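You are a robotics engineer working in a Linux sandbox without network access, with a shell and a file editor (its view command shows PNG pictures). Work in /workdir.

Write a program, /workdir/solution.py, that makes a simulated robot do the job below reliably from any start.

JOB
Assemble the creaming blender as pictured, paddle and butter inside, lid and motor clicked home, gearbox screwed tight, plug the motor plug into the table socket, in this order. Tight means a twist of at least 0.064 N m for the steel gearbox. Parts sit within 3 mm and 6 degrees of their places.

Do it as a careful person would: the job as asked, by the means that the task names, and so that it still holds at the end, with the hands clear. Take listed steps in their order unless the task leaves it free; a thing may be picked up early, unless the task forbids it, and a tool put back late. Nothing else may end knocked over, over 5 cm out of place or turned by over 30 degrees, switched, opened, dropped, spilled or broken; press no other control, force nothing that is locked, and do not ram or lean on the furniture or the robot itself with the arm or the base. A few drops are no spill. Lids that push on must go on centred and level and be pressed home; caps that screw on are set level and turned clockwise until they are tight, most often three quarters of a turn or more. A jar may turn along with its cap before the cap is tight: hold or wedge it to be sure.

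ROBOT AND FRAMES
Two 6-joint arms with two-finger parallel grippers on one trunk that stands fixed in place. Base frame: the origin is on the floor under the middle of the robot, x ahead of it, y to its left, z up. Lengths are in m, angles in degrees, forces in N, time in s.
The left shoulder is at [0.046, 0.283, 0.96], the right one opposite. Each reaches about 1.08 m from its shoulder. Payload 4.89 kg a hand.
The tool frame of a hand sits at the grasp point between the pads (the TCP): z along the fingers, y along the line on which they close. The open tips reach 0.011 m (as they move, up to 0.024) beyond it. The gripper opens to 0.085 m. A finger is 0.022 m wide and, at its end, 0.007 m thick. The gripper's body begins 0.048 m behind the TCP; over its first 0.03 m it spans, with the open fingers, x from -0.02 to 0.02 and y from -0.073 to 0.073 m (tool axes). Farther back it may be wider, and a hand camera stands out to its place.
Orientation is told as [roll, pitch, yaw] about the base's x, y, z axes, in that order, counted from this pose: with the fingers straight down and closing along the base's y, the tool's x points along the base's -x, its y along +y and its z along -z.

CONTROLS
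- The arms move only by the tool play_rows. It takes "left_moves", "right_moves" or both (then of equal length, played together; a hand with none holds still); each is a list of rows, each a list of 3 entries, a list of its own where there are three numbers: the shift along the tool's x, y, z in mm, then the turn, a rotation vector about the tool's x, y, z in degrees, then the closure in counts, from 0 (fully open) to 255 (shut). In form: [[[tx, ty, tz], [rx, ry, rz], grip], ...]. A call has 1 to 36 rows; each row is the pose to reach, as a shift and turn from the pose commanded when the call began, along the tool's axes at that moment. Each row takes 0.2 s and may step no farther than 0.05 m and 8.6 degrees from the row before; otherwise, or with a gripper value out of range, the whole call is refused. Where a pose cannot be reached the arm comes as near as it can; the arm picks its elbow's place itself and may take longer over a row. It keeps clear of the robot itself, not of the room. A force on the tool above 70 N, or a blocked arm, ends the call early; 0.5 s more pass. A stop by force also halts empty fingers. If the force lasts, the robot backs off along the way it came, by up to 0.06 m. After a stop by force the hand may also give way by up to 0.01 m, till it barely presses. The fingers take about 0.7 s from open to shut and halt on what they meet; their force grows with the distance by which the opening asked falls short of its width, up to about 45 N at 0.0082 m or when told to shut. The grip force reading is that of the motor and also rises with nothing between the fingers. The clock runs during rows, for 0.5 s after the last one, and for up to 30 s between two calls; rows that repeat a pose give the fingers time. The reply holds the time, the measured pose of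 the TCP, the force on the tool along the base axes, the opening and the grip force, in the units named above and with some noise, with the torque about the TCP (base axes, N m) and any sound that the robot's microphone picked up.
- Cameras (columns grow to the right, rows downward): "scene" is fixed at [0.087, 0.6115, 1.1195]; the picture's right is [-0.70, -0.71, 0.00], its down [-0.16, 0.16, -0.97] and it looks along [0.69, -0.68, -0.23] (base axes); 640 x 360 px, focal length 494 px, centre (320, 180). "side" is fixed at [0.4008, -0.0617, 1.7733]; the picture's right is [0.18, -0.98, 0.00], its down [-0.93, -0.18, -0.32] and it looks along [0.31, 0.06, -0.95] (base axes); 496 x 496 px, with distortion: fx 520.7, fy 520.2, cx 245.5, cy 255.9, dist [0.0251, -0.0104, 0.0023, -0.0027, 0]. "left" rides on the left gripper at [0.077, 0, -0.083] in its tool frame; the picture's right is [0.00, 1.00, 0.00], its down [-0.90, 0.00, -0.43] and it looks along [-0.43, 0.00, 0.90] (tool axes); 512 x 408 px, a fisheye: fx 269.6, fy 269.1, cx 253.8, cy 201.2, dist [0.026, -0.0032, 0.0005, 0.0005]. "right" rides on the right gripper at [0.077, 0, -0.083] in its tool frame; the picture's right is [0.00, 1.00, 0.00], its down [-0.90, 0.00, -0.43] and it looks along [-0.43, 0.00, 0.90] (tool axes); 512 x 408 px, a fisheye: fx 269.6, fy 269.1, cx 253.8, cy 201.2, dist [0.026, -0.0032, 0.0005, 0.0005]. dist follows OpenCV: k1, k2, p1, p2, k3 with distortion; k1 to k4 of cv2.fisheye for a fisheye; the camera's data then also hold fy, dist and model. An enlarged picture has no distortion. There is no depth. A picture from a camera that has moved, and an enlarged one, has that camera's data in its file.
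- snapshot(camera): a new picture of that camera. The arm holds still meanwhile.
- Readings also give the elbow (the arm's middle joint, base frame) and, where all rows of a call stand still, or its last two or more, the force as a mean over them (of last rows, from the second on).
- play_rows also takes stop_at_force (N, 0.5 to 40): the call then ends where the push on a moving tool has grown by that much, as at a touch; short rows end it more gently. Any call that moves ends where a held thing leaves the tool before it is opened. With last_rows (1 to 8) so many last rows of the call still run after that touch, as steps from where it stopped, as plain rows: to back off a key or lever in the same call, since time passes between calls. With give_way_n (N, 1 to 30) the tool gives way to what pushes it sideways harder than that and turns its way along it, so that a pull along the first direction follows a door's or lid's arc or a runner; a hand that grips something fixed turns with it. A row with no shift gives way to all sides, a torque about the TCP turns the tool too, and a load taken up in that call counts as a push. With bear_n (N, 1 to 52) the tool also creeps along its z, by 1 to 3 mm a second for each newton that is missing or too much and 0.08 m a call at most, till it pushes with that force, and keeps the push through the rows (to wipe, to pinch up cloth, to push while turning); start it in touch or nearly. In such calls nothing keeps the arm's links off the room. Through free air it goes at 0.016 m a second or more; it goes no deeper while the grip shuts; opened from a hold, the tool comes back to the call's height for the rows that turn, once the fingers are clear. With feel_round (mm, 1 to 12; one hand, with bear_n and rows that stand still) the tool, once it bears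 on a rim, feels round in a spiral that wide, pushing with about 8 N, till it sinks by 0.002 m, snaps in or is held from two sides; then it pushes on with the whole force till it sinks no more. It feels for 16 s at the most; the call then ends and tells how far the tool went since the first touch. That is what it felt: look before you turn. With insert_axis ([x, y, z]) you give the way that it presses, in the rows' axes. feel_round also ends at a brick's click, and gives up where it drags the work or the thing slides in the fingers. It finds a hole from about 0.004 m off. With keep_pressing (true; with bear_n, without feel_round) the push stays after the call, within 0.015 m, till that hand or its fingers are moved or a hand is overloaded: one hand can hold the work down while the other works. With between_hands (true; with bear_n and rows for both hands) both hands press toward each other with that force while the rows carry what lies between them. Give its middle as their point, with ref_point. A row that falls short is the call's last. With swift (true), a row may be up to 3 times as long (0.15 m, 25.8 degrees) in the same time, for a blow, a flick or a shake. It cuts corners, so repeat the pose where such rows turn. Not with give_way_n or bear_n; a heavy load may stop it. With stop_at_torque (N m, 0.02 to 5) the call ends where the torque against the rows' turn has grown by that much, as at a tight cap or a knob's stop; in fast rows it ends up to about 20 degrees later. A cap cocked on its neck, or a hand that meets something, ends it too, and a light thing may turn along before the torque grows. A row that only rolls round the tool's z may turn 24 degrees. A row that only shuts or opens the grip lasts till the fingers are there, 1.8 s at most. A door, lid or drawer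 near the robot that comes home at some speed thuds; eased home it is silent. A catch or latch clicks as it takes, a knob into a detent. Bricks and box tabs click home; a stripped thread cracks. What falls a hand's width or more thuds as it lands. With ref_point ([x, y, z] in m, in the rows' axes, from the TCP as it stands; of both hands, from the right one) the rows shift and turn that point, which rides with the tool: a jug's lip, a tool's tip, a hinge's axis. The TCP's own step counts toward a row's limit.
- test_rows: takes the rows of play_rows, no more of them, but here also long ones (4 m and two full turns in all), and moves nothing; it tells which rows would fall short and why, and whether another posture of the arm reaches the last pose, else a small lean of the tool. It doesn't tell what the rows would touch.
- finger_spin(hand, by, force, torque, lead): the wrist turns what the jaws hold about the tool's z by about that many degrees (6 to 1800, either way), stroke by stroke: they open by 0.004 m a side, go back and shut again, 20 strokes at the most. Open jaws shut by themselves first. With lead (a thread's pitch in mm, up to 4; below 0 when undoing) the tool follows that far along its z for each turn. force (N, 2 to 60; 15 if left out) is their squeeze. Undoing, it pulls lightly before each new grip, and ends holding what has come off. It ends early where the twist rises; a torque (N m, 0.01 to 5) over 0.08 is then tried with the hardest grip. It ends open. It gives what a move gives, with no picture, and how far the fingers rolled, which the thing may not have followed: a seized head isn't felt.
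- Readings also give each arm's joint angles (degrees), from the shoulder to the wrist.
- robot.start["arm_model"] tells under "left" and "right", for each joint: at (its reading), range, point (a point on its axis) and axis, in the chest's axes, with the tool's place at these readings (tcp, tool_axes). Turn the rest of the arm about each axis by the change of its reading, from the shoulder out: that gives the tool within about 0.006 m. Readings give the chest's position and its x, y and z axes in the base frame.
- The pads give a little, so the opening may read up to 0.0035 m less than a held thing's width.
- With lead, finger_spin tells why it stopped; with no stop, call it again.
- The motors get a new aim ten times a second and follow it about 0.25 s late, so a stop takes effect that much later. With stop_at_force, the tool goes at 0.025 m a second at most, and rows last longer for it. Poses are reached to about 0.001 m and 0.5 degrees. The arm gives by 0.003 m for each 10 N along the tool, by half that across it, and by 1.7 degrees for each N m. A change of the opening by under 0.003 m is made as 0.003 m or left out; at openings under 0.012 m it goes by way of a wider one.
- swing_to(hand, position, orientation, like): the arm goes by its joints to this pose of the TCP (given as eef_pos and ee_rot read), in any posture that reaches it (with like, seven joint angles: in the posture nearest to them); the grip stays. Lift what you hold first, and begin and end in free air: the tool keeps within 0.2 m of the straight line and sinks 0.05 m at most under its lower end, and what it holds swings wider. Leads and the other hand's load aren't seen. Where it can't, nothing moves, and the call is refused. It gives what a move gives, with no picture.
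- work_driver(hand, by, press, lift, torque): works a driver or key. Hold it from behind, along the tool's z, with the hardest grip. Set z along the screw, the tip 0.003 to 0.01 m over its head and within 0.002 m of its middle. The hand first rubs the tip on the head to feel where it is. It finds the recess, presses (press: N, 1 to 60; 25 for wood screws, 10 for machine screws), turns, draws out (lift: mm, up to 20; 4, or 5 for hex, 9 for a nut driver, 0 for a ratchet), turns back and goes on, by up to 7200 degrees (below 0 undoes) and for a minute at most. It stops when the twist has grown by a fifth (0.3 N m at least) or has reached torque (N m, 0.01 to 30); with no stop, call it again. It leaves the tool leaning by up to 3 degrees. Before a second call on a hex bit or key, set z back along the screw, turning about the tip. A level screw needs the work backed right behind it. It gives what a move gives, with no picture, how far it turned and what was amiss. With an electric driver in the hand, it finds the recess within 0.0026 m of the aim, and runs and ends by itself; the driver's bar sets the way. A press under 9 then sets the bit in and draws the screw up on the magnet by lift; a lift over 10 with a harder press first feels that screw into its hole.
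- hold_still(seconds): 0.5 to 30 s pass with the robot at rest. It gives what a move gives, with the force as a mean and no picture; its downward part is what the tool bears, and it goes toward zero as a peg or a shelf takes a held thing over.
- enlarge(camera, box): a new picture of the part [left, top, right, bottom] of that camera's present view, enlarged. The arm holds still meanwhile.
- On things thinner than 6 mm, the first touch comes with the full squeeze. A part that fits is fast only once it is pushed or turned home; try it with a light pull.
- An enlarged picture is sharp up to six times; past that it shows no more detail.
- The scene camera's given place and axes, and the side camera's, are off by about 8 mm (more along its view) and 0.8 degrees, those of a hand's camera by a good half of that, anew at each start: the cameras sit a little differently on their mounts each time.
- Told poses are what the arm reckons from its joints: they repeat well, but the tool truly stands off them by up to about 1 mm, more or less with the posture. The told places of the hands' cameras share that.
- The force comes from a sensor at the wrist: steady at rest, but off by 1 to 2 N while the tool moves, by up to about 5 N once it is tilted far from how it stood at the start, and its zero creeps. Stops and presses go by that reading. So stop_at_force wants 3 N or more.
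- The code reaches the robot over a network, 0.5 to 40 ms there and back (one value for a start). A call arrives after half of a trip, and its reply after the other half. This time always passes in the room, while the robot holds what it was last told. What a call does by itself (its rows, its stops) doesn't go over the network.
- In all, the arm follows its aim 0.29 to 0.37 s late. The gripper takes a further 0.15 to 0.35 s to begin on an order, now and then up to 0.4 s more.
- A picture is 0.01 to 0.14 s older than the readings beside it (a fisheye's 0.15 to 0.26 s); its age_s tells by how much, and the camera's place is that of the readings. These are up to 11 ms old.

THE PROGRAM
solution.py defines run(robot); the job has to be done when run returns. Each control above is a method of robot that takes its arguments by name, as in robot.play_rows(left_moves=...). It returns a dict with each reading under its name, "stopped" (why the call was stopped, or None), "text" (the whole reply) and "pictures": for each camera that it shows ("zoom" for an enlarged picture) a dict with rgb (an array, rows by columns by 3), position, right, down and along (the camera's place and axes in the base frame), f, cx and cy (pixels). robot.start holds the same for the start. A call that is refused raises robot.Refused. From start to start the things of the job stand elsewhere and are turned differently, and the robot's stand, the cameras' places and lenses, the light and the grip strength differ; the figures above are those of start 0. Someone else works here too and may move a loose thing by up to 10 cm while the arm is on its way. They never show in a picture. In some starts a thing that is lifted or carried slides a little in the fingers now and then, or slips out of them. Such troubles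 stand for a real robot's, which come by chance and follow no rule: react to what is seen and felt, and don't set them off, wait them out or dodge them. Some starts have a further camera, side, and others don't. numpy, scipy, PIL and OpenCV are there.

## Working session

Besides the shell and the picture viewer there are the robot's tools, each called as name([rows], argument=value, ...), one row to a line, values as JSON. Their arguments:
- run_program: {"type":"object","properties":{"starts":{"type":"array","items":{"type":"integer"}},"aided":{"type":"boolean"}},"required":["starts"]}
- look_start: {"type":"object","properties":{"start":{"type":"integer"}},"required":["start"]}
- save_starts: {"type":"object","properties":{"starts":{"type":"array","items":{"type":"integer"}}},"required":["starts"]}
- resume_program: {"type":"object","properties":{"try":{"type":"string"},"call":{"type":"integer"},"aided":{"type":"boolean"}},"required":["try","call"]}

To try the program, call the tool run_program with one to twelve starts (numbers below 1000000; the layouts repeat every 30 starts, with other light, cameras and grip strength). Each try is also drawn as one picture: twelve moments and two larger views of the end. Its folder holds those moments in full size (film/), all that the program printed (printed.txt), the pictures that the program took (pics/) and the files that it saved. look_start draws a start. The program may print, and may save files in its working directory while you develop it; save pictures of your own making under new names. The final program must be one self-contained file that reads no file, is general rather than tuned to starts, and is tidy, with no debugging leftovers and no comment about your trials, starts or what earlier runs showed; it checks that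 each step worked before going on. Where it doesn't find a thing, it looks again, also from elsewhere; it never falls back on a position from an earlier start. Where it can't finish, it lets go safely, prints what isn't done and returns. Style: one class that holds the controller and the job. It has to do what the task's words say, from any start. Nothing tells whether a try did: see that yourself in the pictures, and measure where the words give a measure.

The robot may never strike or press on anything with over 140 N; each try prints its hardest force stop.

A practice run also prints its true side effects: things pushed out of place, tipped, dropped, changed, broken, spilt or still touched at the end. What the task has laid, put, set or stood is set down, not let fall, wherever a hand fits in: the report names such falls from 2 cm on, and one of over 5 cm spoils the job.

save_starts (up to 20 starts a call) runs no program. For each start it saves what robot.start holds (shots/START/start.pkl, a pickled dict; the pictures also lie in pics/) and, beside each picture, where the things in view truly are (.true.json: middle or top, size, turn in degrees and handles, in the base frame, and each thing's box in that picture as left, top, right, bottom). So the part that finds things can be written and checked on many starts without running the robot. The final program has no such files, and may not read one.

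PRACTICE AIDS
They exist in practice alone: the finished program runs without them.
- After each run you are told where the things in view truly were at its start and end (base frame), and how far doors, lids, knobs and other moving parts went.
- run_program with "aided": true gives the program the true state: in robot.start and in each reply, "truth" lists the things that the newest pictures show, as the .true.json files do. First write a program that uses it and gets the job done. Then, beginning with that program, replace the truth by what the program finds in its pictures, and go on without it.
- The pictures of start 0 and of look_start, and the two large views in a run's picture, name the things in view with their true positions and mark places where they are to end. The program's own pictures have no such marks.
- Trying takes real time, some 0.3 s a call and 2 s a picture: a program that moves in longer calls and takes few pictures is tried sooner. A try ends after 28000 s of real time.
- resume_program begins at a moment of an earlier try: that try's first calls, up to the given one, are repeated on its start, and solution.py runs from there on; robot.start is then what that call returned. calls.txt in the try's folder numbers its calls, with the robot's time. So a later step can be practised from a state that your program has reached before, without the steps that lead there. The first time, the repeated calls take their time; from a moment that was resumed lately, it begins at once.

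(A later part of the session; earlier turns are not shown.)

```bash
cd /workdir; sed -n 1,470p dev/p4_job.py
```

```text
# ---------------------------------------------------------------- the job

HANDS = dict(left=1, right=-1)
LOOSE = 31 * MM  # the opening that lets go of butter inside the tub
PUSH_GAP = 16 * MM  # between a part and the middle of the fingertips when a push begins
CUBES = ('butter 1', 'butter 2')
PARTS = ('tub', 'socket', 'holder', 'lid', 'gearbox', 'motor', 'plug', 'paddle', *CUBES)

# Where the left hand looks at the table from (x, y, z, yaw, tilt), and where it waits. The right hand mirrors it.
SURVEY = [(0.70, 0.20, 1.05, 0, 25), (0.68, 0.27, 1.06, 0, 0), (0.78, 0.17, 1.06, 65, 0),
          (0.80, 0.24, 1.06, -60, 20), (0.82, 0.20, 1.06, -100, -10), (0.86, 0.22, 1.06, -160, 0)]
ASIDE = [(0, 0, 0, 0, 0), (-0.08, -0.03, -0.02, 10, 0), (0.01, 0.08, 0, -15, 8)]
WAITING = (0.47, 0.42, 1.08, 0, 0)

# The places over the table at which one hand may pass a part to the other.
OFFERS = [(x, y, z) for x in (0.66, 0.76) for y in (-0.04, 0.08) for z in (0.15, 0.22, 0.3)]


def station(hand, x, y, z, yaw, tilt):
    return pose([x, HANDS[hand] * y, z]) @ turn(Z, HANDS[hand] * yaw) @ turn(Y, -tilt) @ DOWN


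def kind(name):
    return name.split()[0]


def require(condition, trouble):
    if not condition:
        raise RuntimeError(trouble)


class Assembler:
    """Moves the two arms and does the job. What goes wrong raises RuntimeError, and the step is tried again."""

    def __init__(self, robot):
        self.robot = robot
        self.troubles = (RuntimeError, LookupError, ValueError, robot.Refused)
        self.reading = dict(robot.start)
        self.arms = {hand: arm_geometry(robot.start['arm_model'][hand], np.array(robot.start['chest position']))
                     for hand in HANDS}
        self.lenses = {hand: dict(robot.start['pictures'][hand]) for hand in HANDS}
        self.cameras = {hand: between(self.tool(hand), camera_pose(self.lenses[hand])) for hand in HANDS}
        self.corrections = {}  # from told to true camera poses, in the tool's frame
        self.openings = dict.fromkeys(HANDS, OPEN)
        self.hand = 'left'  # the hand at work
        self.held = self.in_hand = self.taken_from = None  # the part it holds, its pose in the hand and before
        self.grips = None  # the kind of grip in use
        self.clicked = False
        self.table = self.extent = self.bare = self.cords = self.first_survey = self.last_survey = None
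        self.walls = np.zeros((0, 3))
        self.misses = 0  # the surveys that did not show all parts
        self.at = {}  # where the parts are
        self.gone = {}  # where a close look did not find them
        self.stack = ['tub']  # the parts that are in or on the tub

    # ---- the robot

    def call(self, control, **arguments):
        reply = getattr(self.robot, control)(**arguments)
        self.reading.update(reply)
        sounds = reply['text'].partition('heard')[2].partition('\n')[0]
        self.clicked |= 'snap' in sounds or 'click' in sounds
        return reply

    def tool(self, hand=None):
        hand = hand or self.hand
        angles = Rotation.from_euler('xyz', self.reading[hand + '_ee_rot'], degrees=True)
        return pose(self.reading[hand + '_eef_pos'], angles.as_matrix()) @ DOWN

    def play(self, paths, **options):
        """One call that takes each hand through its poses. Returns why it stopped, if it did."""
        for hand, path in paths.items():
            moves, closure = between(self.tool(hand), path), round(255 * (1 - self.openings[hand] / OPEN))
            options[hand + '_moves'] = [[shift, spun, closure] for shift, spun
                                        in zip((place(moves) / MM).tolist(), rotvec(moves).tolist())]
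        stopped = self.call('play_rows', **options)['stopped']
        if self.held:
            width = self.grips.width
            self.check_hold('left the tool' not in (stopped or '')
                            and self.reading[self.hand + '_width'] > max(width - 7 * MM, width / 2))
        return stopped

    def follow(self, paths, step=0.04, **options):
        """Follows paths of any length to their ends, and comes to rest there."""
        while True:
            paths = {hand: np.vstack([[self.tool(hand)], path]) for hand, path in paths.items()}
            count = int(max(effort(path, step)[-1] for path in paths.values())) + 1
            paths = {hand: spaced(path, count) for hand, path in paths.items()}
            rows = np.minimum(np.arange(min(count + 2, 36)), count - 1)
            stopped = self.play({hand: path[rows] for hand, path in paths.items()}, **options)
            if stopped or count <= 34:
                return stopped
            paths = {hand: path[rows[-1]:] for hand, path in paths.items()}

    def move(self, *path, step=None):
        stopped = self.follow({self.hand: path}, step or (0.03 if self.held else 0.04))
        require(not stopped, f'the {self.hand} hand was stopped: {stopped}')

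    def feel(self, goal, gentle, force=5):
        """Goes straight to a pose, the last stretch gently, unless it touches something. Tells whether it did."""
        way = place(self.tool()) - place(goal)
        if np.linalg.norm(way) > gentle + 5 * MM:
            if self.follow({self.hand: [pose(unit(way) * gentle) @ goal]}, 5 * MM, stop_at_force=force):
                return True
        return gentle > 0 and bool(self.follow({self.hand: [goal]}, 2 * MM, stop_at_force=force))

    def press(self, way, force, **options):
        axis = (way @ self.tool()[:3, :3]).tolist()
        self.play({self.hand: np.array([self.tool()] * 10)}, bear_n=force, insert_axis=axis, **options)

    def set_opening(self, opening, rows=3):
        self.openings[self.hand] = opening
        self.play({self.hand: np.array([self.tool()] * rows)})

    def check_hold(self, holds):
        if not holds:
            lost, self.held = self.held, None
            require(False, f'the {lost} slipped out of the fingers')

    # ---- room and routes

    def obstacles(self, but=(), cord=False):
        """The surfaces of all that stands on the table, for distance queries, and maybe the room of the hanging cord."""
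        skins = [apply(T, SKINS[kind(name)]) for name, T in self.at.items() if name != self.held and name not in but]
        if cord and {'motor', 'socket'} <= set(self.at) and self.held != 'motor' and lean(self.at['motor']) < 30:
            top = place(self.at['motor']) + 0.21 * Z
            foot = place(self.at['socket']) + 0.07 * unit(top - place(self.at['socket'])) * [1, 1, 0]
            skins.append(np.linspace(top + ring(40, 0, 12), foot, 25).reshape(-1, 3))
        return cKDTree(np.vstack([self.walls] + skins))

    def balls(self, hand, loaded=True):
        """A hand and what it holds as balls in the tool's frame."""
        if not self.held or hand != self.hand:
            return hand_balls(self.openings[hand])
        load = apply(self.in_hand, SKINS[kind(self.held)])
        load = load[np.unique(np.round(load / 0.008), axis=0, return_index=True)[1]]
        return np.vstack([hand_balls(self.grips.width)] + [np.c_[load, np.full(len(load), 0.004)]] * loaded)

    def room(self, hand, poses, balls, obstacles):
        """The clearance of hand and arm at each pose, up to 5 cm. The table is known better, so its gap counts more."""
        corners = linkage(self.arms[hand], joints(self.arms[hand], poses)[0])[1]
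        links = np.hstack([corners[:, :-1] + np.diff(corners, axis=1) * share for share in (0.4, 0.6, 0.8, 1)])
        centres, radii = np.hstack([apply(poses, balls[:, :3]), links]), np.r_[balls[:, 3], [0.05] * links.shape[1]]
        near = obstacles.query(centres, distance_upper_bound=0.1)[0] - radii
        return np.minimum(np.minimum(near, 4 * (centres[..., 2] - radii - self.table)).min(1), 0.05)

    def strain(self, hand, poses, balls, obstacles):
        """How awkward each of an array of tool poses is: infinite where it is out of reach or touches something."""
        cost, good = np.full(poses.shape[:-2], np.inf), reaches(self.arms[hand], poses)
        good &= (poses[..., 2, :3] @ balls[:, :3].T - balls[:, 3]).min(-1) + poses[..., 2, 3] > self.table
        if good.any():
            q, slack = joints(self.arms[hand], poses[good])
            room = self.room(hand, poses[good], balls, obstacles)
            cost[good] = np.where(room > 2 * MM, 4 * np.exp(-room / 0.012) + 0.4 * np.exp(-slack / 0.02)
                                  + 0.3 * ((q[:, 4] - 90) / 60) ** 2 + 0.2 * (q[:, 5] / 170) ** 4, np.inf)
        return cost

    def raised(self, hand, poses, height):
        """Poses lifted until nothing of hand and load is under a height, and drawn in to stay within reach."""
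        balls, arm = self.balls(hand), self.arms[hand]
        lowest = (apply(poses, balls[:, :3])[..., 2] - balls[:, 3]).min(-1)
        poses = pose(np.outer(np.maximum(height - lowest, 0), Z)) @ poses
        for _ in range(3):
            inward = unit((arm['base'] - place(poses)) * [1, 1, 0])
            poses = pose(inward * np.maximum(0.005 - joints(arm, poses)[1], 0)[:, None]) @ poses
        return poses

    def route(self, hand, goal):
        """The lowest clear way to a pose: up, across by the joints, and down."""
        arm, ends, balls = self.arms[hand], np.array([self.tool(hand), goal]), self.balls(hand)
        if self.table is None:
            return linkage(arm, np.linspace(*joints(arm, ends)[0], 30))[0]
        obstacles = self.obstacles(cord=True)
        end_room, best = self.room(hand, ends, balls, obstacles), (np.inf, None)
        for height in [0] * int(effort(ends, 1)[-1] < 0.16) + [0.11, 0.16, 0.22, 0.28, 0.35, 0.42]:
            across = linkage(arm, np.linspace(*joints(arm, self.raised(hand, ends, self.table + height))[0], 30))[0]
            path = np.vstack([ends[:1], self.raised(hand, across, self.table + height), ends[1:]])
            probes, run = spaced(path, 40), np.linspace(0, effort(path, 1)[-1], 41)[1:]
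            wanted = np.minimum(np.minimum(end_room[0] + 0.1 * run, end_room[1] + 0.1 * (run[-1] - run)), 0.035)
            lack = max((wanted - 3 * MM - self.room(hand, probes, balls, obstacles)).max(), 0)
            best = min(best, (lack + 0.01 * height, path), key=lambda option: option[0])
            if not lack:
                break
        return best[1]

    def travel(self, goal):
        self.move(*self.route(self.hand, goal))

    def use(self, hand):
        """Makes a hand the one at work, and sends the other to wait."""
        for other in set(HANDS) - {hand}:
            if gap(self.tool(other), station(other, *WAITING)) > 0.02:
                self.hand, self.openings[other] = other, OPEN
                self.travel(station(other, *WAITING))
        self.hand = hand

    # ---- looking

    def view(self, hand, tool):
        """The camera's data for a pose of its hand."""
        return dict(self.lenses[hand], eye=tool @ self.corrections[hand] @ self.cameras[hand])

    def picture(self, hand, points=None):
        """A picture from a hand: the whole view, or the part that shows some points."""
        tool = self.tool(hand)
        if points is None:
            picture = self.call('snapshot', camera=hand)['pictures'][hand]
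        else:
            size = np.array(self.lenses[hand]['rgb'].shape[1::-1])
            pixels = np.clip(project(self.view(hand, tool), points), 0, size)
            middle, half = (pixels.max(0) + pixels.min(0)) / 2, np.ptp(pixels, axis=0).max() / 2 + 22
            box = np.clip([middle - half, middle + half], 0, size).astype(int).ravel().tolist()
            picture = self.call('enlarge', camera=hand, box=box)['pictures']['zoom']
        eye = tool @ self.corrections.get(hand, pose()) @ between(tool, camera_pose(picture))
        return dict(picture, eye=eye, tool=tool, hand=hand)

    def cover(self, tool, loaded=True):
        """The balls with which the hand at work hides things from its camera."""
        balls = self.balls(self.hand, loaded)
        balls = balls[balls[:, 2] > -0.09]
        return np.c_[apply(tool, balls[:, :3]), balls[:, 3] + MM]

    def survey(self):
        """Pictures of the table from all the stations that are clear. After a miss the stations lie elsewhere."""
        self.openings = dict.fromkeys(HANDS, OPEN)
        pictures = []
        for view in np.add(SURVEY, ASIDE[self.misses % len(ASIDE)]):
            goals = {hand: station(hand, *view) for hand in HANDS}
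            if self.table is not None:
                obstacles = self.obstacles(cord=True)
                goals = {hand: goal for hand, goal in goals.items()
                         if self.room(hand, goal[None], hand_balls(OPEN), obstacles)[0] > 0.03}
            if goals:
                stopped = self.follow({hand: self.route(hand, goal) for hand, goal in goals.items()})
                require(not stopped, f'the survey was stopped: {stopped}')
                pictures += [self.picture(hand) for hand in goals]
        self.follow({hand: self.route(hand, station(hand, *WAITING)) for hand in HANDS})
        return pictures

    def map_table(self, pictures):
        """Calibrates the cameras, then finds the table's height by the tub's rim, its extent and what stands on it."""
        for hand in set(HANDS) - set(self.corrections):
            own = [picture for picture in pictures if picture['hand'] == hand]
            mount = calibrate(own)
            self.corrections[hand] = self.cameras[hand] @ mount @ np.linalg.inv(self.cameras[hand])
            for picture in own:
                picture['eye'] = picture['eye'] @ mount
        anywhere = np.ones(FIELD.shape[:2], bool)
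        score, x, y, _, height = max(
            (*likely_places(SHAPES['tub'], pose(), {85: grain(level(pictures, z + 0.085))}, 0, anywhere, 1)[0], z)
            for z in np.arange(0.68, 0.81, 0.01))
        tub, quality = fit(SHAPES['tub'], pose([x, y, height]), pictures, (4, 4, 8, 0, 0, 0))
        require(quality > SURE['tub'], 'the tub was not found')
        self.table, self.first_survey = tub[2, 3], pictures
        self.extent = table_top(pictures, self.table)[1]

    def put(self, name, T):
        """Notes where a part is. The parts of the stack move together."""
        if name in self.stack and name in self.at:
            shift = pose(place(T) - place(self.at[name]))
            self.at.update({other: shift @ self.at[other] for other in self.stack})
        self.at[name] = pose(place(T)) if name == 'tub' else T

    def taken(self, margin, but=()):
        """The cells on which the parts stand."""
        return np.any([footprint(apply(T, SKINS[kind(name)]), margin) for name, T in self.at.items()
                       if name not in but and name != self.held] + [self.extent & False], 0)

    def others(self, where=True):
        """The corners of the large things on the table that are no parts."""
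        return things(where & self.extent & ~self.bare & ~self.taken(0.014))

    def map_boards(self):
        """Notes the boards that lean at the back of the table, well behind the socket."""
        back = self.at['socket'][:3, 0]
        boards = self.others((FIELD - place(self.at['socket'])[:2]) @ back[:2] > 0.17)
        self.walls = np.vstack([self.walls] + [wall(corners, self.table, back) for corners in boards])

    def guesses(self, name, pictures, last, near):
        """Poses at which a part may lie, the likeliest first, each with its rank and the play in its turn.

        Away from its last pose, it is sought where the table differs from how it first looked. After a miss, it is
        sought anywhere.
        """
        model, rests = SHAPES[kind(name)], RESTS[kind(name)]
        free = self.extent & ~self.taken(0, [name, 'holder'] + self.stack * (kind(name) == 'butter'))
        if name == 'paddle':
            free &= cv2.erode(self.extent.astype(np.uint8), disc(0.014)).astype(bool) & ~self.taken(0.012, [name])
            if last is None and self.misses % 2 == 0:
                for corners in self.others():
                    free &= ~footprint(corners, 0.012)
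        if kind(name) == 'butter':
            tones = np.nan_to_num(level(pictures, self.table + 0.03))
            free &= (tones[..., 1] - tones[..., 2] > 0.07) & (tones[..., 1] > 0)
        searches = [(self.table, free, *rest) for rest in rests]
        if name in SEATS and 'tub' in self.at:
            seated = self.table + SEATS[name]
            if name in self.stack:
                searches = [(seated, free | self.taken(0, set(self.at) - set(self.stack)), pose(), *rests[0][1:])]
            elif name == self.due():
                searches.append((seated, around(self.at['tub'], 0.02), pose(), *rests[0][1:]))
        found = []
        if name == 'plug' and last is not None and 'socket' in self.at:
            found += [(0, self.at['socket'] @ pose(-out * X) @ PLUGGED, 0) for out in (3 * MM, 12 * MM)]
        for foot, allowed, rest, heights, span in searches:
            edge_maps, known = {height: grain(level(pictures, foot + height * MM)) for height in heights}, None
            if near or last is not None and self.misses % 2 == 0:
                elsewhere = ~footprint(apply(last, SKINS[kind(name)]), 0.01)
                known = {height: grain(level(self.first_survey, foot + height * MM)) * elsewhere for height in heights}
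            if name == 'paddle' and lean(rest) < 10:
                allowed = allowed & (posts(pictures, foot, 8 * MM, (0.028, 0.044, 0.06)) > 0.24)
            places = likely_places(model, rest, edge_maps, span, allowed & (not near or around(last, 0.15)), 20, known)
            flips = [0] if span < 360 else [0, 90, 180, 270] if name == 'gearbox' else [0, 180]
            found += [(rank, pose([x, y, foot]) @ turn(Z, yaw + flip) @ rest, 8 * (span > 0))
                      for rank, (_, x, y, yaw) in enumerate(places) for flip in flips]
        return sorted(found, key=lambda guess: guess[0])

    def detect(self, name, pictures, last, near=False):
        """Searches pictures for a part, anywhere or near its last pose. Tells whether it was found."""
        best, enough = (0, None), SURE.get(name, 0.36) + (0.09 if near else -0.02 * min(self.misses, 3))
        qs = []  # DEV
        for rank, guess, play in self.guesses(name, pictures, last, near):
            if rank and best[0] > max(0.58 - 0.04 * rank, enough + 0.05):
                break
            T, quality = fit(SHAPES[kind(name)], guess, pictures, (4, 4, 1.5, 0, 0, play), count=140 if near else 60)
            quality -= 0.1 * (name in self.gone and gap(T, self.gone[name]) < 0.02)
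            best = max(best, (quality, T), key=lambda option: option[0])
            qs.append(quality)  # DEV
        self.log('detect', name, len(qs), np.round(sorted(qs)[::-1][:4], 2), np.argmax(qs + [0]), best[0] and round(lean(best[1])))  # DEV
        if best[0] > enough:
            self.put(name, best[1])
        return best[0] > enough

    def find_parts(self):
        """Surveys the table and notes where the stack and all loose parts are. Returns those that it missed."""
        self.last_survey = pictures = self.survey()
        if self.table is None:
            self.map_table(pictures)
        self.bare = table_top(pictures, self.table)[0] & self.extent
        self.cords = cv2.dilate(bright_lines(level(pictures, self.table + 3 * MM), 0.1).astype(np.uint8), disc(0.008))
        before, self.at = self.at, {name: T for name, T in self.at.items() if name in self.stack + ['socket']}
        sought = [self.sight('tub')] + [name for name in PARTS if name not in self.stack + list(self.at)]
        missing = [name for name in sought if not self.detect(name, pictures, before.get(name)) and name != 'holder']
        self.at = {**before, **self.at}
        self.misses += bool(missing)
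        if not len(self.walls) and not self.unknown():
            self.map_boards()
        return missing

    def unknown(self):
        """The parts that were not seen yet."""
        return [name for name in PARTS if name not in self.at and name != 'holder']

    def due(self):
        """The part that goes on the stack next."""
        return next((name for name in ('paddle', 'lid', 'gearbox', 'motor') if name not in self.stack), None)

    def sight(self, name):
        """The part by which a part is seen best: for the tub, the one that covers it."""
        return [part for part in self.stack if part in ('tub', 'lid', 'gearbox')][-1] if name == 'tub' else name

    def viewpoint(self, name, near):
        """A pose close to a given one, from which the camera sees much of a part."""
        ahead = unit(np.cross(near[:3, 1], Z))
        shifts = np.array([up * Z + far * ahead for up in (0, 0.04, 0.08, 0.13)
                           for far in (0, 0.04, -0.04, 0.08, -0.08, 0.13, -0.13)])
        poses = pose(shifts) @ near
        points = outline(SHAPES[kind(name)], self.at[name], place(self.view(self.hand, near)['eye']), 60)[0]
        seen = np.array([in_view(self.view(self.hand, T), points, self.cover(T)).mean() for T in poses])
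        strain = self.strain(self.hand, poses, self.balls(self.hand), self.obstacles())
        return poses[np.argmax(seen - 1.5 * np.linalg.norm(shifts, axis=1) - 0.1 * np.minimum(strain, 100))]

    def measure(self, name, picture=None):
        """Refines a part's pose by a close picture. Tells whether it was there."""
        model, T = SHAPES[kind(name)], self.at[name]
        picture = picture or self.picture(self.hand, apply(T, SKINS[kind(name)]))
        yaw = 6 * (kind(name) in ('paddle', 'butter', 'plug', 'socket') or 45 < lean(T) < 135)
        rocks = [0] if name in self.stack + ['socket'] else [dict(plug=5, motor=1).get(name, 0), 8]
        fits = [fit(model, T, [picture], (3, 3, 1 + rock / 3, rock, rock, yaw), cover=self.cover(picture['tool']))
                for rock in rocks]
        T, quality = fits[-1 if fits[-1][1] > fits[0][1] + 0.08 else 0]
        self.log('measure', name, T, quality, picture)  # DEV
        if quality > 0.37:
            self.put(name, T)
        return quality > 0.37

    def look_around(self, name):
        """Searches the surroundings of a part's place from two heights. Tells whether it was found."""
        pictures = [self.picture(self.hand)]
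        self.travel(self.raised(self.hand, pose(0.07 * Z) @ self.tool()[None], self.table + 0.12)[0])
        return self.detect(name, pictures + [self.picture(self.hand)], self.at[name], near=True)

    def locate(self, name, near):
        """Measures a part from near a pose. If it is gone, searches for it and returns False."""
        self.travel(self.viewpoint(name, near))
        if self.measure(name):
            return True
        before = self.at[name]
        if not self.look_around(name):
            require(not self.held, f'the {name} is not where it was')
            if name not in self.stack:
                self.gone[name] = before
            missing = self.find_parts()
            found = self.detect(name, self.last_survey, self.at[name]) if name in self.stack else name not in missing
            require(found, f'the {name} was not found')
        return gap(self.at[name], before) < 3 * MM and np.linalg.norm(rotvec(between(before, self.at[name]))) < 5

    def measure_held(self, also=np.zeros((0, 3))):
        """Measures how the part lies in the fingers, which let it slide and swing in the plane of their pads.

        Returns the picture, which shows some more points too.
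        """
        tool, model = self.tool(), SHAPES[kind(self.held)]
        picture = self.picture(self.hand, np.vstack([apply(tool @ self.in_hand, SKINS[kind(self.held)]), also]))
        soft, cover, quality = kind(self.held) == 'butter', self.cover(tool, False), -1
        starts = [(2.5, slide, swing) for slide in (0, 0.012, 0.024) for swing in (0, 15, -15, 30, -30, 45, -45)]
        for k, slide, swing in [(1, 0, 0)] + starts[:1 if soft else None]:
            found = fit(model, pose(-slide * Z) @ tool @ turn(Y, swing) @ self.in_hand, [picture],
                        ((0.4 if soft else 3) * k, 0.7, 3 * k, 1, 3 * k, 1), 0.005 * k, axes=tool, cover=cover)
            if found[1] > quality + 0.04:
                T, quality = found
            if quality > 0.56:
                break
        self.log('held', self.held, T, quality, picture)  # DEV
        if soft:
            _, green, blue = sample(picture['rgb'], project(picture, apply(T, model['middle'][None, None])))[0, 0]
            self.check_hold(green > 1.45 * blue)
        require(quality > 0.36, f'the {self.held} lies askew in the fingers')
        self.in_hand = between(tool, T)
        return picture

    # ---- taking and placing

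    def seat_costs(self, hand, name, tools, opening, way=None, back=0.05):
        """How awkward it is to come to tool poses from above or along a way, and to leave them along the fingers."""
        if kind(name) == 'butter' and way is not None:
            tools, opening = pose(0.035 * Z) @ tools, LOOSE
        balls, obstacles = hand_balls(opening), self.obstacles([name])
        cost = self.strain(hand, tools, balls, obstacles)
        good = np.isfinite(cost)
        for stage in (pose(back * (Z if way is None else -way)) @ tools[good], tools[good] @ pose(-back * Z)):
            cost[good] = np.maximum(cost[good], self.strain(hand, stage, balls, obstacles))
        return cost

    def placing_costs(self, hand, name, grips, goals, way, extra=0):
        """For each hold, how awkward the best of some goals is."""
        costs = self.seat_costs(hand, name, goals[:, None] @ grips.holds, grips.opening, way)
        return (costs + np.reshape(extra, (-1, 1))).min(0)

    def choose_grip(self, name, grips, goals=None, way=None, extra=0):
        """The best hand, turn and hold for taking a part, if need be to one of some poses, or None."""
        best = (np.inf, None)
        for hand in HANDS:
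            cost = self.seat_costs(hand, name, self.at[name] @ grips.turns[:, None] @ grips.holds, grips.opening)
            cost += np.linspace(0, 1, len(grips.holds)) + 0.1 * (hand != self.hand)
            cost += 0.3 * np.abs(grips.turns[:, None, 2, 1] > 0)
            if goals is not None and np.isfinite(cost).any():
                cost += self.placing_costs(hand, name, grips, goals, way, extra)
            i, j = np.unravel_index(cost.argmin(), cost.shape)
            best = min(best, (cost[i, j], (hand, grips.turns[i], grips.holds[j])), key=lambda option: option[0])
        self.log('grip', name, round(best[0], 2), best[1] and (best[1][0], np.round(joints(self.arms[best[1][0]], self.at[name] @ best[1][1] @ best[1][2])[0]), round(180 - lean(self.at[name] @ best[1][1] @ best[1][2]))))  # DEV
        return best[1]

    def choose_goal(self, goals, way=None, extra=0):
        """The number of the pose to which the held part is brought most easily."""
        arm, tools = self.arms[self.hand], goals @ np.linalg.inv(self.in_hand)
        cost = self.seat_costs(self.hand, self.held, tools, self.grips.opening, way) + extra
        cost += np.abs(joints(arm, tools)[0] - joints(arm, self.tool())[0]).sum(1) / 800
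```

```bash
cd /workdir; sed -n 471,930p dev/p4_job.py
```

```text
        require(np.isfinite(cost.min()), f'the {self.held} cannot be brought to its place in this grip')
        return cost.argmin()

    def grasp(self, name, grips, turned_by, hold, back=0.05):
        """Comes to a part along the fingers and closes them on it."""
        tool, self.openings[self.hand] = self.at[name] @ turned_by @ hold, grips.opening
        self.travel(tool @ pose(-back * Z))
        if self.feel(tool, 0) and np.linalg.norm(place(tool) - place(self.tool())) > 4 * MM:
            self.move(self.tool() @ pose(-back * Z))
            require(False, f'the fingers met something on their way to the {name}')
        if kind(name) == 'butter':
            self.pinch(grips.width)
        else:
            self.set_opening(max(grips.width - 14 * MM, 0))
        found = self.reading[self.hand + '_width']
        self.log('grasp', name, found, self.reading[self.hand + '_grip_force'])  # DEV
        if abs(found - grips.width) > 3 * MM:
            self.let_go(grips.opening, back)
            require(False, f'the fingers did not close well on the {name}')
        self.held, self.grips = name, grips
        self.in_hand = np.linalg.inv(turned_by @ hold if name == 'paddle' else hold)
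        self.taken_from = tool @ self.in_hand

    def pinch(self, width):
        """Closes on something soft in short steps, just until the fingers feel it."""
        for squeeze in (1 * MM, 1.35 * MM):
            self.set_opening(width - squeeze + 3.4 * MM, 5)
            self.set_opening(width - squeeze, 6)
            if self.reading[self.hand + '_grip_force'] > 0.6:
                break

    def let_go(self, opening=None, back=0.05):
        self.held = None
        self.set_opening(opening or self.grips.opening)
        self.move(self.tool() @ pose(-back * Z), step=0.02)

    def take(self, name, grips, goals=lambda: None, way=None, extra=0):
        """Picks a part up so that it can go to one of the poses that goals() gives. Tells whether a grip allows that."""
        for _ in range(4):
            choice = self.choose_grip(name, grips, goals(), way, extra)
            if not choice:
                return False
            hand, turned_by, hold = choice
            self.use(hand)
            self.openings[hand] = grips.opening
            if self.locate(name, self.at[name] @ turned_by @ hold @ pose(-0.05 * Z)):
                self.grasp(name, grips, turned_by, hold)
                in_socket = name == 'plug' and gap(self.at[name], self.at['socket'] @ PLUGGED) < 0.02
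                in_socket &= self.at[name][2, 3] > self.table + 0.025
                self.move(pose(0.05 * (-self.at['socket'][:3, 0] if in_socket else Z)) @ self.tool(), step=0.015)
                self.log('lifted', self.reading[hand + '_force'], self.reading[hand + '_wrist_torque'], np.round((self.tool() @ self.in_hand)[:3, 2], 2))  # DEV
                return True
        require(False, f'the {name} could not be measured')

    def set_down(self, goals, extra=0):
        """Sets the held part down on the table, at the best of some poses."""
        name, T = self.held, goals[self.choose_goal(goals, None, extra)]
        aim = lambda height: pose(height * Z) @ T @ np.linalg.inv(self.in_hand)
        self.travel(aim(0.04))
        try:
            self.measure_held()
        except RuntimeError:
            require(self.held, f'the {name} was lost on the way')
        self.move(aim(0.04))
        self.feel(aim(-4 * MM), 0.014)
        self.put(name, self.tool() @ self.in_hand)
        self.let_go()

    def spots(self, name, wish):
        """Poses on bare spots of the table for a part, and how poorly each suits. wish(poses) adds to that."""
        free = (self.bare | footprint(apply(self.at[name], SKINS[kind(name)]), 0.02)) & self.extent
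        free &= ~self.taken(0, self.stack if name == 'tub' else [name])
        space = cv2.distanceTransform(free.astype(np.uint8), cv2.DIST_L2, 3) * GRID
        room = cv2.distanceTransform((free | ~self.extent).astype(np.uint8), cv2.DIST_L2, 3) * GRID
        places = FIELD[::8, ::8][space[::8, ::8] > 0.02]
        rests = dict(motor=ROUND[::2] @ RESTS['motor'][1][0], plug=ROUND[::2], paddle=ROUND[:18:3]).get(name, pose()[None])
        poses = (pose(np.c_[places, np.full(len(places), self.table)])[:, None] @ rests).reshape(-1, 4, 4)
        under = cells(apply(poses, SKINS[kind(name)][::17]))
        cost = 3 * np.exp(-room[under].min(1) / 0.03) + 3 * self.cords[under].max(1) + wish(poses)
        cost[space[under].min(1) < 4 * MM] = np.inf
        turns = ROUND[::2] if len(rests) == 1 else pose()[None]
        best = np.argsort(cost)[:200 // len(turns)]
        require(np.isfinite(cost[best]).any(), f'there is no free spot for the {name}')
        return (poses[best, None] @ turns).reshape(-1, 4, 4), np.repeat(cost[best], len(turns))

    def handy(self, name):
        """Tells for poses of a part on the table how poorly it could be taken on from there."""
        middle, socket = pose([0.72, 0, 0]), self.at['socket']
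        if name == 'motor':
            return lambda T: 4 * gap(T @ pose(0.25 * Z), socket) + 4 * gap(T @ pose(0.08 * Z), middle) + T[:, 0, 2]
        if name == 'plug':
            return lambda T: 6 * gap(T, socket @ pose(-0.13 * X)) - 1.5 * T[:, :3, 0] @ socket[:3, 0]
        return lambda T: 6 * gap(T, middle)

    def shift(self, name, wish):
        """Moves a part to a bare spot of the table, or pushes it free if no grip gets at it."""
        goals, extra = self.spots(name, wish)
        if self.take(name, MOVING[kind(name)], lambda: goals, None, extra):
            self.set_down(goals, extra)
        else:
            self.nudge(name, wish)

    def plan_push(self, name, wish):
        """The hand, the first pose and the shift of the push that gives a part the most room."""
        skin, balls = apply(self.at[name], SKINS[kind(name)]), hand_balls(0)
        everything, others = self.obstacles(), self.obstacles(self.stack if name == 'tub' else [name])
        middle, best = skin.mean(0) * [1, 1, 0], (np.inf, None)
        for along in ROUND[::2]:
            way, side = along[:3, :2].T
            shifts = np.outer(np.arange(0, 0.11, 0.01), way)
            swept = skin[::5] + shifts[:, None]
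            clear = others.query(swept, distance_upper_bound=0.1)[0].min(1)
            free = np.cumprod((clear > min(clear[0], 5 * MM) - 2 * MM) & self.extent[cells(swept)].all(1))
            gain = np.where(free, 8 * np.exp(-clear / 0.025) + wish(pose(shifts) @ self.at[name]), np.inf)[2:]
            for height in [h for h in (0.005, 0.014, 0.035, 0.048) if h < np.ptp(skin[:, 2]) - 5 * MM and free[2]]:
                met = skin[(np.abs((skin - middle) @ side) < 0.011) & (skin[:, 2] > self.table + height)]
                back = ((met - middle) @ way).min(initial=0) - PUSH_GAP
                tools = pose(middle + back * way + (self.table + height) * Z) @ along @ PUSHES
                shift = shifts[2 + gain.argmin()] + 0.008 * way
                stages = [(tools, everything), (tools @ pose(-0.06 * Z), everything),
                          (pose(shift / 2) @ tools, others), (pose(shift) @ tools, others)]
                for hand in HANDS:
                    cost = np.max([self.strain(hand, poses, balls, near) for poses, near in stages], 0)
                    best = min(best, (gain.min() + cost.min() + 60 * height, (hand, tools[cost.argmin()], shift)),
                               key=lambda option: option[0])
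        require(best[1], f'the {name} is out of reach')
        self.log('push', name, round(best[0], 2), best[1][0], place(best[1][1]), best[1][1][:3, 2], best[1][2])  # DEV
        return best[1]

    def nudge(self, name, wish):
        """Pushes a part over the table with the shut fingertips."""
        hand, start, shift = self.plan_push(name, wish)
        self.use(hand)
        self.openings[hand] = OPEN
        if self.locate(self.sight(name), start @ pose(-0.1 * Z)):
            self.set_opening(0)
            self.travel(start @ pose(-0.06 * Z))
            if not self.feel(start, 0):
                self.feel(pose(shift) @ start, 0, 15)
                self.put(name, pose((place(self.tool()) - place(start)) * [1, 1, 0] - 0.008 * unit(shift)) @ self.at[name])
                self.move(pose(-5 * MM * unit(shift)) @ self.tool())
            self.move(self.tool() @ pose(-0.1 * Z))
            self.openings[hand] = OPEN
            self.locate(self.sight(name), self.tool())

    def plan_hand_over(self, taker, goals, way):
        """Where the held part is best offered to the other hand, and that hand's turn and hold on it."""
        grips, giving = FITTING[self.held], np.linalg.inv(self.in_hand)
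        own, other, obstacles = hand_balls(self.grips.width + 0.016), hand_balls(grips.opening), self.obstacles()
        taking = (grips.turns[:, None] @ grips.holds).reshape(-1, 4, 4)
        apart = np.array([(cdist(points, apply(giving, own[:, :3])) - other[:, 3:] - own[:, 3]).min()
                          for points in apply(taking, other[:, :3])])
        hold_costs = np.where(apart > 3 * MM, 4 * np.exp(-apart / 0.012), np.inf)
        hold_costs += np.tile(self.placing_costs(taker, self.held, grips, goals, way), len(grips.turns))
        holds = np.argsort(hold_costs)[:60]
        poses = (pose(np.add(OFFERS, self.table * Z))[:, None] @ pose(R=Rotation.random(500, 0).as_matrix())).reshape(-1, 4, 4)

        def costs(hand, tools, balls):
            from_own_side = HANDS[hand] * tools[..., 1, 2] < -0.35
            cost = np.full(from_own_side.shape, np.inf)
            cost[from_own_side] = self.strain(hand, tools[from_own_side], balls, obstacles)
            return cost

        offers = costs(self.hand, poses @ giving, self.balls(self.hand)) + 4 * place(poses)[:, 2]
        best = np.argsort(offers)[:150]
        tools = poses[best, None] @ taking[holds]
        cost = offers[best, None] + hold_costs[holds] + np.maximum(costs(taker, tools, other),
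                                                                   costs(taker, tools @ pose(-0.09 * Z), other))
        i, j = np.unravel_index(cost.argmin(), cost.shape)
        self.log('hand over', cost[i, j], apart[holds[j]], np.round(tools[i, j][:3, 2:].T, 2), np.round((poses[best[i]] @ giving)[:3, 2], 2))  # DEV
        require(np.isfinite(cost[i, j]), f'the {self.held} cannot be passed to the other hand')
        turn_number, hold_number = divmod(holds[j], len(grips.holds))
        return poses[best[i]], grips.turns[turn_number], grips.holds[hold_number]

    def hand_over(self, goals, way):
        """Passes the held part to the other hand, in a grip with which it can go to one of some poses."""
        name, giver, opening = self.held, self.hand, self.grips.opening
        taker, = set(HANDS) - {giver}
        offer, turned_by, hold = self.plan_hand_over(taker, goals, way)
        self.travel(offer @ np.linalg.inv(self.in_hand))
        self.measure_held()
        self.move(offer @ np.linalg.inv(self.in_hand))
        self.at[name], self.hand, self.held = offer, taker, None
        try:
            self.grasp(name, FITTING[name], turned_by, hold, 0.09)
        except RuntimeError:
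            self.travel(station(taker, *WAITING))
            self.hand, self.held = giver, name
            raise
        self.hand = giver
        self.let_go(opening, 0.09)
        self.use(taker)
        self.held = name

    def fetch(self, name, goals, way):
        """Gets a part into a hand, in a grip with which it can go to one of the poses that goals() gives."""
        for _ in range(5):
            if self.take(name, FITTING[kind(name)], goals, way):
                return
            if name not in RIGHTING or lean(self.at[name]) < 45:
                self.shift(name, self.handy(name))
            elif self.take(name, RIGHTING[name]):
                return self.hand_over(goals(), way)
            else:
                self.nudge(name, self.handy(name))
        require(False, f'no grip takes the {name} to its place')

    def line_up(self, base, seats, way, hover, extra=0):
        """Brings the held part to hover before the best of its seats on a base. Returns its pose when home there."""
        sight, located = self.sight(base), False
        aim = lambda: pose(-hover * way) @ self.at[base] @ seat @ np.linalg.inv(self.in_hand)
        for _ in range(9):
            seat = seats[self.choose_goal(self.at[base] @ seats, way, extra)]
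            if not located:
                self.travel(self.viewpoint(sight, pose(-0.035 * way) @ aim()))
                self.measure_held()
                located = self.locate(sight, aim())
                continue
            self.travel(aim())
            view = self.view(self.hand, self.tool())
            points = outline(SHAPES[sight], self.at[sight], place(view['eye']))[0]
            seen = in_view(view, points, self.cover(self.tool()))
            picture = self.measure_held(points[seen])
            located = seen.mean() < 0.5 or self.measure(sight, picture)
            off = between(self.tool(), aim())
            if located and np.linalg.norm(place(off)) < 2.5 * MM and np.linalg.norm(rotvec(off)) < 2:
                self.move(aim())
                return self.at[base] @ seat
        require(False, f'the {self.held} could not be lined up with the {sight}')

    def short_of(self, home, way):
        """How far the held part still has to go along a way."""
        return (place(home) - place(self.tool() @ self.in_hand)) @ way

    def insert(self, name, base, seats, hover, play, way=-Z, extra=0):
        """Takes a part and feels it into a seat until it is at most play short of home. Returns its home."""
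        self.fetch(name, lambda: self.at[base] @ seats, way)
        for attempt in range(3):
            home = self.line_up(base, seats, way, hover, extra)
            above, self.clicked = self.tool(), False
            self.feel(pose(3 * MM * way) @ home @ np.linalg.inv(self.in_hand), min(hover, 0.032))
            self.log('touch', name, round(self.short_of(home, way) / MM, 1))  # DEV
            if self.short_of(home, way) > play and attempt:
                self.press(way, 10, feel_round=4)
            if self.short_of(home, way) <= play:
                return home
            self.move(above, step=0.01)
        require(False, f'the {name} does not go into its place')

    def click_home(self, home, way):
        """Presses the held part until it clicks."""
        for force in (26, 34, 44, 52):
            if not self.clicked:
                self.press(way, force)
                self.log('press', force, round(self.short_of(home, way) / MM, 1), self.clicked)  # DEV
        if not self.clicked:
            self.move(pose(-0.03 * way) @ self.tool(), step=0.01)
            require(False, f'the {self.held} did not click')

    def leave(self, name, home):
        """Lets go of a part that is in its place on the stack, and looks whether it stays there."""
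        self.at[name] = home
        self.stack.append(name)
        self.let_go()
        self.locate(name, self.tool())

    def leave_loose(self, name, home):
        """The same for a part that nothing holds in its place."""
        try:
            self.leave(name, home)
            if name == 'paddle':
                foot = self.at[name]
                self.locate('tub', self.tool())
                require(gap(foot, self.at['tub']) < 5 * MM, 'the paddle is not on its pin')
        except RuntimeError:
            self.stack.remove(name)
            raise

    # ---- the steps

    def seats(self, name):
        return pose(SEATS[name] * Z) @ ROUND

    def butter_slack(self, poses):
        """The reach to spare, straight down over some poses, of the hand that gets at the butter."""
        cubes = [self.at[name] for name in CUBES if name not in self.stack]
        arm = min(self.arms.values(), key=lambda arm: max(gap(T, pose(arm['base'])) for T in cubes))
        return joints(arm, pose(place(poses) + 0.15 * Z) @ DOWN)[1]

    def reach_into_tub(self):
        """Moves the tub nearer if a hand could not work straight down over it where it stands."""
        tub = self.at['tub']
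        if self.butter_slack(tub[None])[0] < 0.015 or (
                'paddle' in self.stack and self.butter_slack(self.at['paddle'] @ BESIDE_BLADES).min() < 0.007):
            wanted = 0.04 if 'paddle' in self.stack else 0.022
            self.shift('tub', lambda T: np.where(self.butter_slack(T) > wanted, 0, np.inf)
                       + 8 * gap(T, tub) + 5 * gap(T, self.at['socket']))

    def find_all(self):
        if self.unknown():
            self.find_parts()
        require(not self.unknown(), 'not found: ' + ', '.join(self.unknown()))

    def make_room(self):
        """Moves the motor if its cord runs over the tub, and the tub if it stands too far off."""
        if cord_near(self.last_survey, self.at['tub']):
            self.shift('motor', self.handy('motor'))
            self.find_parts()
        self.reach_into_tub()

    def fit_paddle(self):
        """Sets the paddle on its pin, turned so that both sides of its blades are within reach."""
        seats = self.seats('paddle')
        slack = self.butter_slack((self.at['tub'] @ seats)[:, None] @ BESIDE_BLADES).min(1)
        extra = 300 * np.maximum(0.012 - slack, 0)
        self.leave_loose('paddle', self.insert('paddle', 'tub', seats, 0.09, 4 * MM, extra=extra))

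    def add_butter(self, name):
        """Sets a cube on the tub's floor, on a free side of the blades."""
        if gap(self.at[name], self.at['tub']) < 0.05:
            return self.stack.append(name)
        self.reach_into_tub()
        seats = BESIDE_BLADES
        for other in set(CUBES) - {name}:
            if gap(self.at[other], self.at['tub']) < 0.05:
                seats = seats[[np.argmax(gap(self.at['paddle'] @ seats, self.at[other]))]]
        self.fetch(name, lambda: self.at['paddle'] @ seats, -Z)
        home = self.line_up('paddle', seats, -Z, 0.1)
        self.feel(pose(2 * MM * Z) @ home @ np.linalg.inv(self.in_hand), 0.02, 4)
        self.log('touch', name, round(self.short_of(home, -Z) / MM, 1))  # DEV
        if self.short_of(home, -Z) > 0.016:
            self.move(pose(0.1 * Z) @ home @ np.linalg.inv(self.in_hand), step=0.01)
            require(False, f'the {name} does not go down into the tub')
        self.held, self.at[name] = None, home
        self.set_opening(LOOSE)
        self.move(pose(0.1 * Z) @ self.tool(), step=0.015)
        self.travel(self.viewpoint(name, self.tool()))
        require((self.measure(name) or self.look_around(name))
                and gap(self.at[name], self.at['tub']) < 0.05, f'the {name} is not in the tub')
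        self.stack.append(name)

    def click_on(self, name, hover, play):
        if name not in self.stack:
            home = self.insert(name, 'tub', self.seats(name), hover, play)
            self.click_home(home, -Z)
            self.leave(name, home)

    def set_gearbox(self):
        self.leave_loose('gearbox', pose(3 * MM * Z) @ self.insert('gearbox', 'tub', self.seats('gearbox'), 0.045, 6 * MM))

    def plan_stroke(self, holds, back):
        """The longest run of some holds round the gearbox that there is room for: its length, hand and first hold."""
        best = (0, None, None)
        for hand in HANDS:
            free = self.seat_costs(hand, 'gearbox', self.at['gearbox'] @ holds, FITTING['gearbox'].opening, back=back) < 2.5
            runs = [np.argmin(np.r_[np.roll(free, -k)[:-12], False]) for k in range(len(holds))]
            best = max(best, (max(runs) + 0.5 * (hand == self.hand), hand, holds[np.argmax(runs)]), key=lambda run: run[0])
        return best

    def tighten_gearbox(self):
        """Turns the gearbox clockwise, stroke by stroke, until the twist rises."""
        holds, back = turn(Z, -np.arange(0, 360, 5)) @ grips((0, 0, 24), 12, 52, [0]), 0.032
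        for _ in range(8):
            length, hand, hold = self.plan_stroke(holds, back)
            if length < 8:
                self.nudge('tub', self.handy('tub'))
                continue
            self.use(hand)
            self.openings[hand] = FITTING['gearbox'].opening
            if not self.locate('gearbox', self.at['gearbox'] @ hold @ pose(-back * Z)):
                continue
            self.grasp('gearbox', FITTING['gearbox'], pose(), hold, back)
            try:
                tight = self.twist(5 * (int(length) - 5))
            finally:
                self.let_go(back=back)
            if tight:
                self.at['gearbox'][2, 3] = self.at['tub'][2, 3] + SEATS['gearbox']
                return
        require(False, 'the gearbox does not get tight')

    def twist(self, degrees):
        """One stroke of at most so many degrees. Tells whether the gearbox held against twice the twist asked for."""
        start, rest = self.tool(), self.reading[self.hand + '_wrist_torque'][2]
        roll = lambda angles, **options: self.play({self.hand: self.tool() @ turn(Z, angles)}, bear_n=4, **options)
        for done in range(0, degrees, 150):
            stopped = roll(np.arange(5, min(degrees - done, 150) + 1, 5), stop_at_torque=0.1)
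            self.log('roll', stopped, self.reading[self.hand + '_wrist_torque'], np.round(place(self.tool()) - place(start), 4), heading(self.tool()[:3, 0]) - heading(start[:3, 0]))  # DEV
            for _ in range(5 * bool(stopped)):
                roll(np.r_[1:5, 4, 4, 4])
                self.log('roll', self.reading[self.hand + '_wrist_torque'], rest)  # DEV
                if self.reading[self.hand + '_wrist_torque'][2] - rest > 0.128:
                    return True
            if stopped:
                break
        return False

    def plug_in(self):
        way, off = self.at['socket'][:3, 0], lambda: place(between(self.at['socket'] @ PLUGGED, self.at['plug']))
        if np.linalg.norm(off()) > 4 * MM:
            home = self.insert('plug', 'socket', PLUGGED[None], 0.028, 14.5 * MM, way)
            self.click_home(home, way)
            self.at['plug'] = home
            self.let_go()
        self.locate('plug', self.at['plug'] @ FITTING['plug'].holds[0] @ pose(-0.05 * Z))
        require(np.linalg.norm(off()) < 4 * MM, 'the plug is not in the socket')

    def put_away(self):
        """Sets the held part down again: where it came from, or else on a bare spot."""
        goals, extra = self.spots(self.held, self.handy(self.held))
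        if self.taken_from[2, 3] < self.table + 0.05:
            goals, extra = np.vstack([goals, [self.taken_from]]), np.r_[extra, extra.min()]
        self.set_down(goals, extra)

    def recover(self):
        """After a trouble: puts away what is held and looks at everything anew."""
        if self.held:
            self.put_away()
        if self.table is not None:
            self.find_parts()

    def do_job(self):
        steps = [('find the parts', self.find_all), ('make room', self.make_room), ('fit the paddle', self.fit_paddle),
                 ('add the first butter cube', lambda: self.add_butter('butter 1')),
                 ('add the second butter cube', lambda: self.add_butter('butter 2')),
                 ('click the lid on', lambda: self.click_on('lid', 0.035, 4 * MM)), ('set the gearbox on', self.set_gearbox),
                 ('screw the gearbox tight', self.tighten_gearbox), ('click the motor in', lambda: self.click_on('motor', 0.028, 6 * MM)),
                 ('plug the motor in', self.plug_in)]
        steps = steps[self.first_step:]  # DEV
        while steps and self.attempt(*steps[0]):
            steps.pop(0)
        try:
            if self.held:
                self.put_away()
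            self.use(None)
        except self.troubles as trouble:
            print('Could not draw the hands clear:', trouble)
        print('Not done: ' + '; '.join(label for label, _ in steps) if steps else 'The blender is assembled and plugged in.')

    def attempt(self, label, step):
        """Does a step, with some more tries if it goes wrong. Tells whether it worked."""
        for count in range(5):
            try:
                if count:
                    self.recover()
                step()
                return True
            except self.troubles as trouble:
                print(f'Could not {label}: {trouble}.')
        return False


def run(robot):
    Assembler(robot).do_job()
```

```bash
cd /workdir; cat dev/dev.py dev/lg.sh dev/x.sh dev/sub.py
```

```text
# ---------------------------------------------------------------- development harness
import pickle, time, os, traceback
np.set_printoptions(suppress=True, precision=4, linewidth=200)
KEY={'round creaming tub':'tub','creaming paddle':'paddle','butter cube':'butter','creaming tub lid':'lid','steel gearbox':'gearbox','blender motor':'motor','motor plug':'plug','table socket':'socket'}
CENTRE=dict(tub=(0,0,42.5),paddle=(0,0,46),butter=(0,0,13),lid=(0,0,17),gearbox=(0,0,23),motor=(0,0,94),plug=(9.5,0,9),socket=(11,0,44),holder=(0,0,10))
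STATE=('arms','lenses','cameras','corrections','openings','hand','held','in_hand','taken_from','table','bare','extent','walls','at','stack','grips','misses','cords')
class Dev(Assembler):
    first_step=0; calls=0; last_step=99
    def __init__(s, robot, state=None):
        s.file=open('log.txt','w',buffering=1); s.looks=[]
        if state:
            s.robot=robot; s.reading=dict(robot.start); s.clicked=False; s.gone={}; s.troubles=(RuntimeError,robot.Refused); s.__dict__.update(pickle.load(open(state,'rb'))); s.load_first(state)
        else: super().__init__(robot)
    def load_first(s,state):
        import glob
        s.first_path=getattr(s,'first_path',None) or [f for f in sorted(glob.glob('/workdir/runs/*_'+os.path.dirname(state).split('_')[-1]+'/state0.pkl')) if f.split('/')[-2]<=os.path.dirname(state).split('/')[-1]][-1].replace('state0','survey1')
        if getattr(s,'cords',None) is None: s.cords=np.zeros(FIELD.shape[:2],np.uint8)
        s.first_survey=pickle.load(open(s.first_path,'rb'))['pictures']
        s.last_survey=s.first_survey
        for p in s.first_survey: p['eye']=p['tool']@s.corrections[p['hand']]@s.cameras[p['hand']]
    def call(s, control, **kw):
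        r=super().call(control, **kw); s.calls+=1
        extra=[l[:160] for l in r['text'].split('\n') if l and not l.startswith(('left','right','chest','clock','picture','zoom'))]
        if control=='play_rows' and extra: s.log('   reply',extra,s.reading[s.hand+'_force'])
        if control=='play_rows' and 'left the tool' in r['text']: s.log('   DROP',s.held,np.round(place(s.tool()),3))
        return r
    def log(s,*a):
        if a[0] in('measure','held'):
            _,name,T,q,pic=a; c=apply(T,np.array([CENTRE[kind(name)]])*MM)[0]
            tr=[t for t in s.reading.get('truth',[]) if KEY.get(t['name'])==kind(name)]; tr=min(tr,key=lambda t:np.linalg.norm(c-t['centre']),default=None)
            old=s.at[name] if a[0]=='measure' else pic['tool']@s.in_hand; ax=np.eye(3) if a[0]=='measure' else pic['tool'][:3,:3]
            s.looks.append(dict(what=a[0],name=name,T=T,old=old,q=q,call=s.calls,truth=tr,cover=s.cover(pic['tool'],a[0]=='measure'),pic={k:v for k,v in pic.items() if k not in('soft','tones')}))
            a=[a[0],name,'q %.2f'%q,'moved',np.round((c-apply(old,np.array([CENTRE[kind(name)]])*MM)[0])@ax*1e3,1),np.round(rotvec(T@np.linalg.inv(old))@ax,1)]
            if tr: a+=['ERR',np.round((c-tr['centre'])*1e3,1),'tilt %.1f/%s'%(lean(T),tr['tilt'])]
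        print('#%d %.0fs'%(s.calls,s.reading['clock']),*a,file=s.file)
    def survey(s):
        p=super().survey(); s.surveys=getattr(s,'surveys',0)+1; s.log('survey',len(p))
        pickle.dump(dict(pictures=p,truth=s.reading.get('truth'),start={k:v for k,v in s.robot.start.items()}),open('survey%d.pkl'%s.surveys,'wb')); return p
    def attempt(s,label,step):
        if s.first_step>s.last_step: return False
        pickle.dump({**{k:getattr(s,k,None) for k in STATE if k!='grips'},'grips':None,'first_step':s.first_step,'calls':s.calls},open('state%d.pkl'%s.first_step,'wb'))
        s.log('=== step',s.first_step,label)
        def logged():
            try: step()
            except Exception as e: s.log('!!!',repr(e) if isinstance(e,RuntimeError) else traceback.format_exc()); raise
        ok=super().attempt(label,logged); s.first_step+=1; return ok
def topple(d,name,angle,xy,up=0):
    G=pose([*xy,d.table])@ROUND[::2]@turn(Y,angle)@turn(Z,90*(name=='paddle')); G[:,2,3]+=up+d.table-apply(G[0],SKINS[name])[:,2].min()
    g=MOVING[name]._replace(holds=MOVING[name].holds[3:])
    if name=='paddle': g=g._replace(turns=ROUND[[9,27]]); G=G
    assert d.take(name,g,lambda:G@(turn(Z,90) if name=='paddle' else pose()))
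    T=G[d.choose_goal(G)]; aim=lambda h:pose(h*Z)@T@np.linalg.inv(d.in_hand)
    d.travel(aim(0.04)); d.feel(aim(0),0.01); d.put(name,T); d.let_go(OPEN,0.08)
def run(robot):
    d=Dev(robot,RESUME); d.last_step=LAST
    try: d.do_job()
    finally: pickle.dump(d.looks,open('looks.pkl','wb')); d.log('end')
#!/bin/bash
# lg.sh RUN [from-step] [to-step]
f=$(ls -d /workdir/runs/*$1* | tail -1)/log.txt
awk -v a=${2:-1} -v b=${3:-99} '/=== step/{s=$5} s>=a && s<=b' $f | sed -E "s/reply \[.stopped in row ([0-9]+) \((left|right) hand\): the force on the tool changed[^]]*\]/touchstop \1/; s/; the commanded pose[^]]*//; s/RuntimeError//; s/ +/ /g; s/\[ /[/g; s/-0\. /0 /g; s/array//; s/ [0-9]+s / /" | uniq | cut -c1-170
#!/bin/bash
# x.sh RUN/stateN.pkl < body : experiment with Dev object d
cd /workdir; dev/build.sh dev $1 > /dev/null
( echo "def run(robot):"; echo "    d=Dev(robot,RESUME)"; echo "    def truth(*k):"; echo "        d.call('snapshot',camera='scene'); a=list(d.reading['truth']); d.call('snapshot',camera=d.hand); return {KEY[t['name']]:t for t in a+d.reading['truth'] if KEY.get(t['name']) in k}"; echo "    try:"; sed 's/^/        /'; echo "    finally: pickle.dump(d.looks,open('looks.pkl','wb'))" ) >> solution.py; python3 -m py_compile solution.py
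p1,p2,p3,p4=['/workdir/dev/'+f for f in('p1_geo.py','p2_parts.py','p3_see.py','p4_job.py')]
def sub(f,a,b):
    s=open(f).read(); assert s.count(a)==1,(s.count(a),a); open(f,'w').write(s.replace(a,b))
def method(name,new,f=p4):
    """replace a whole method (or add text instead of it)"""
    import re
    s=open(f).read(); ind='    ' if f==p4 else ''
    m=re.search(r'^%sdef %s\(.*?(?=^%s(def |# ----)|^\S|\Z)'%(ind,name,ind),s,re.S|re.M) if ind else re.search(r'^def %s\(.*?\n\n\n|^def %s\(.*\Z'%(name,name),s,re.S|re.M)
    assert m,name
    open(f,'w').write(s[:m.start()]+(new.strip('\n')+('\n\n' if ind else '\n\n\n') if new.strip() else '')+s[m.end():])
```

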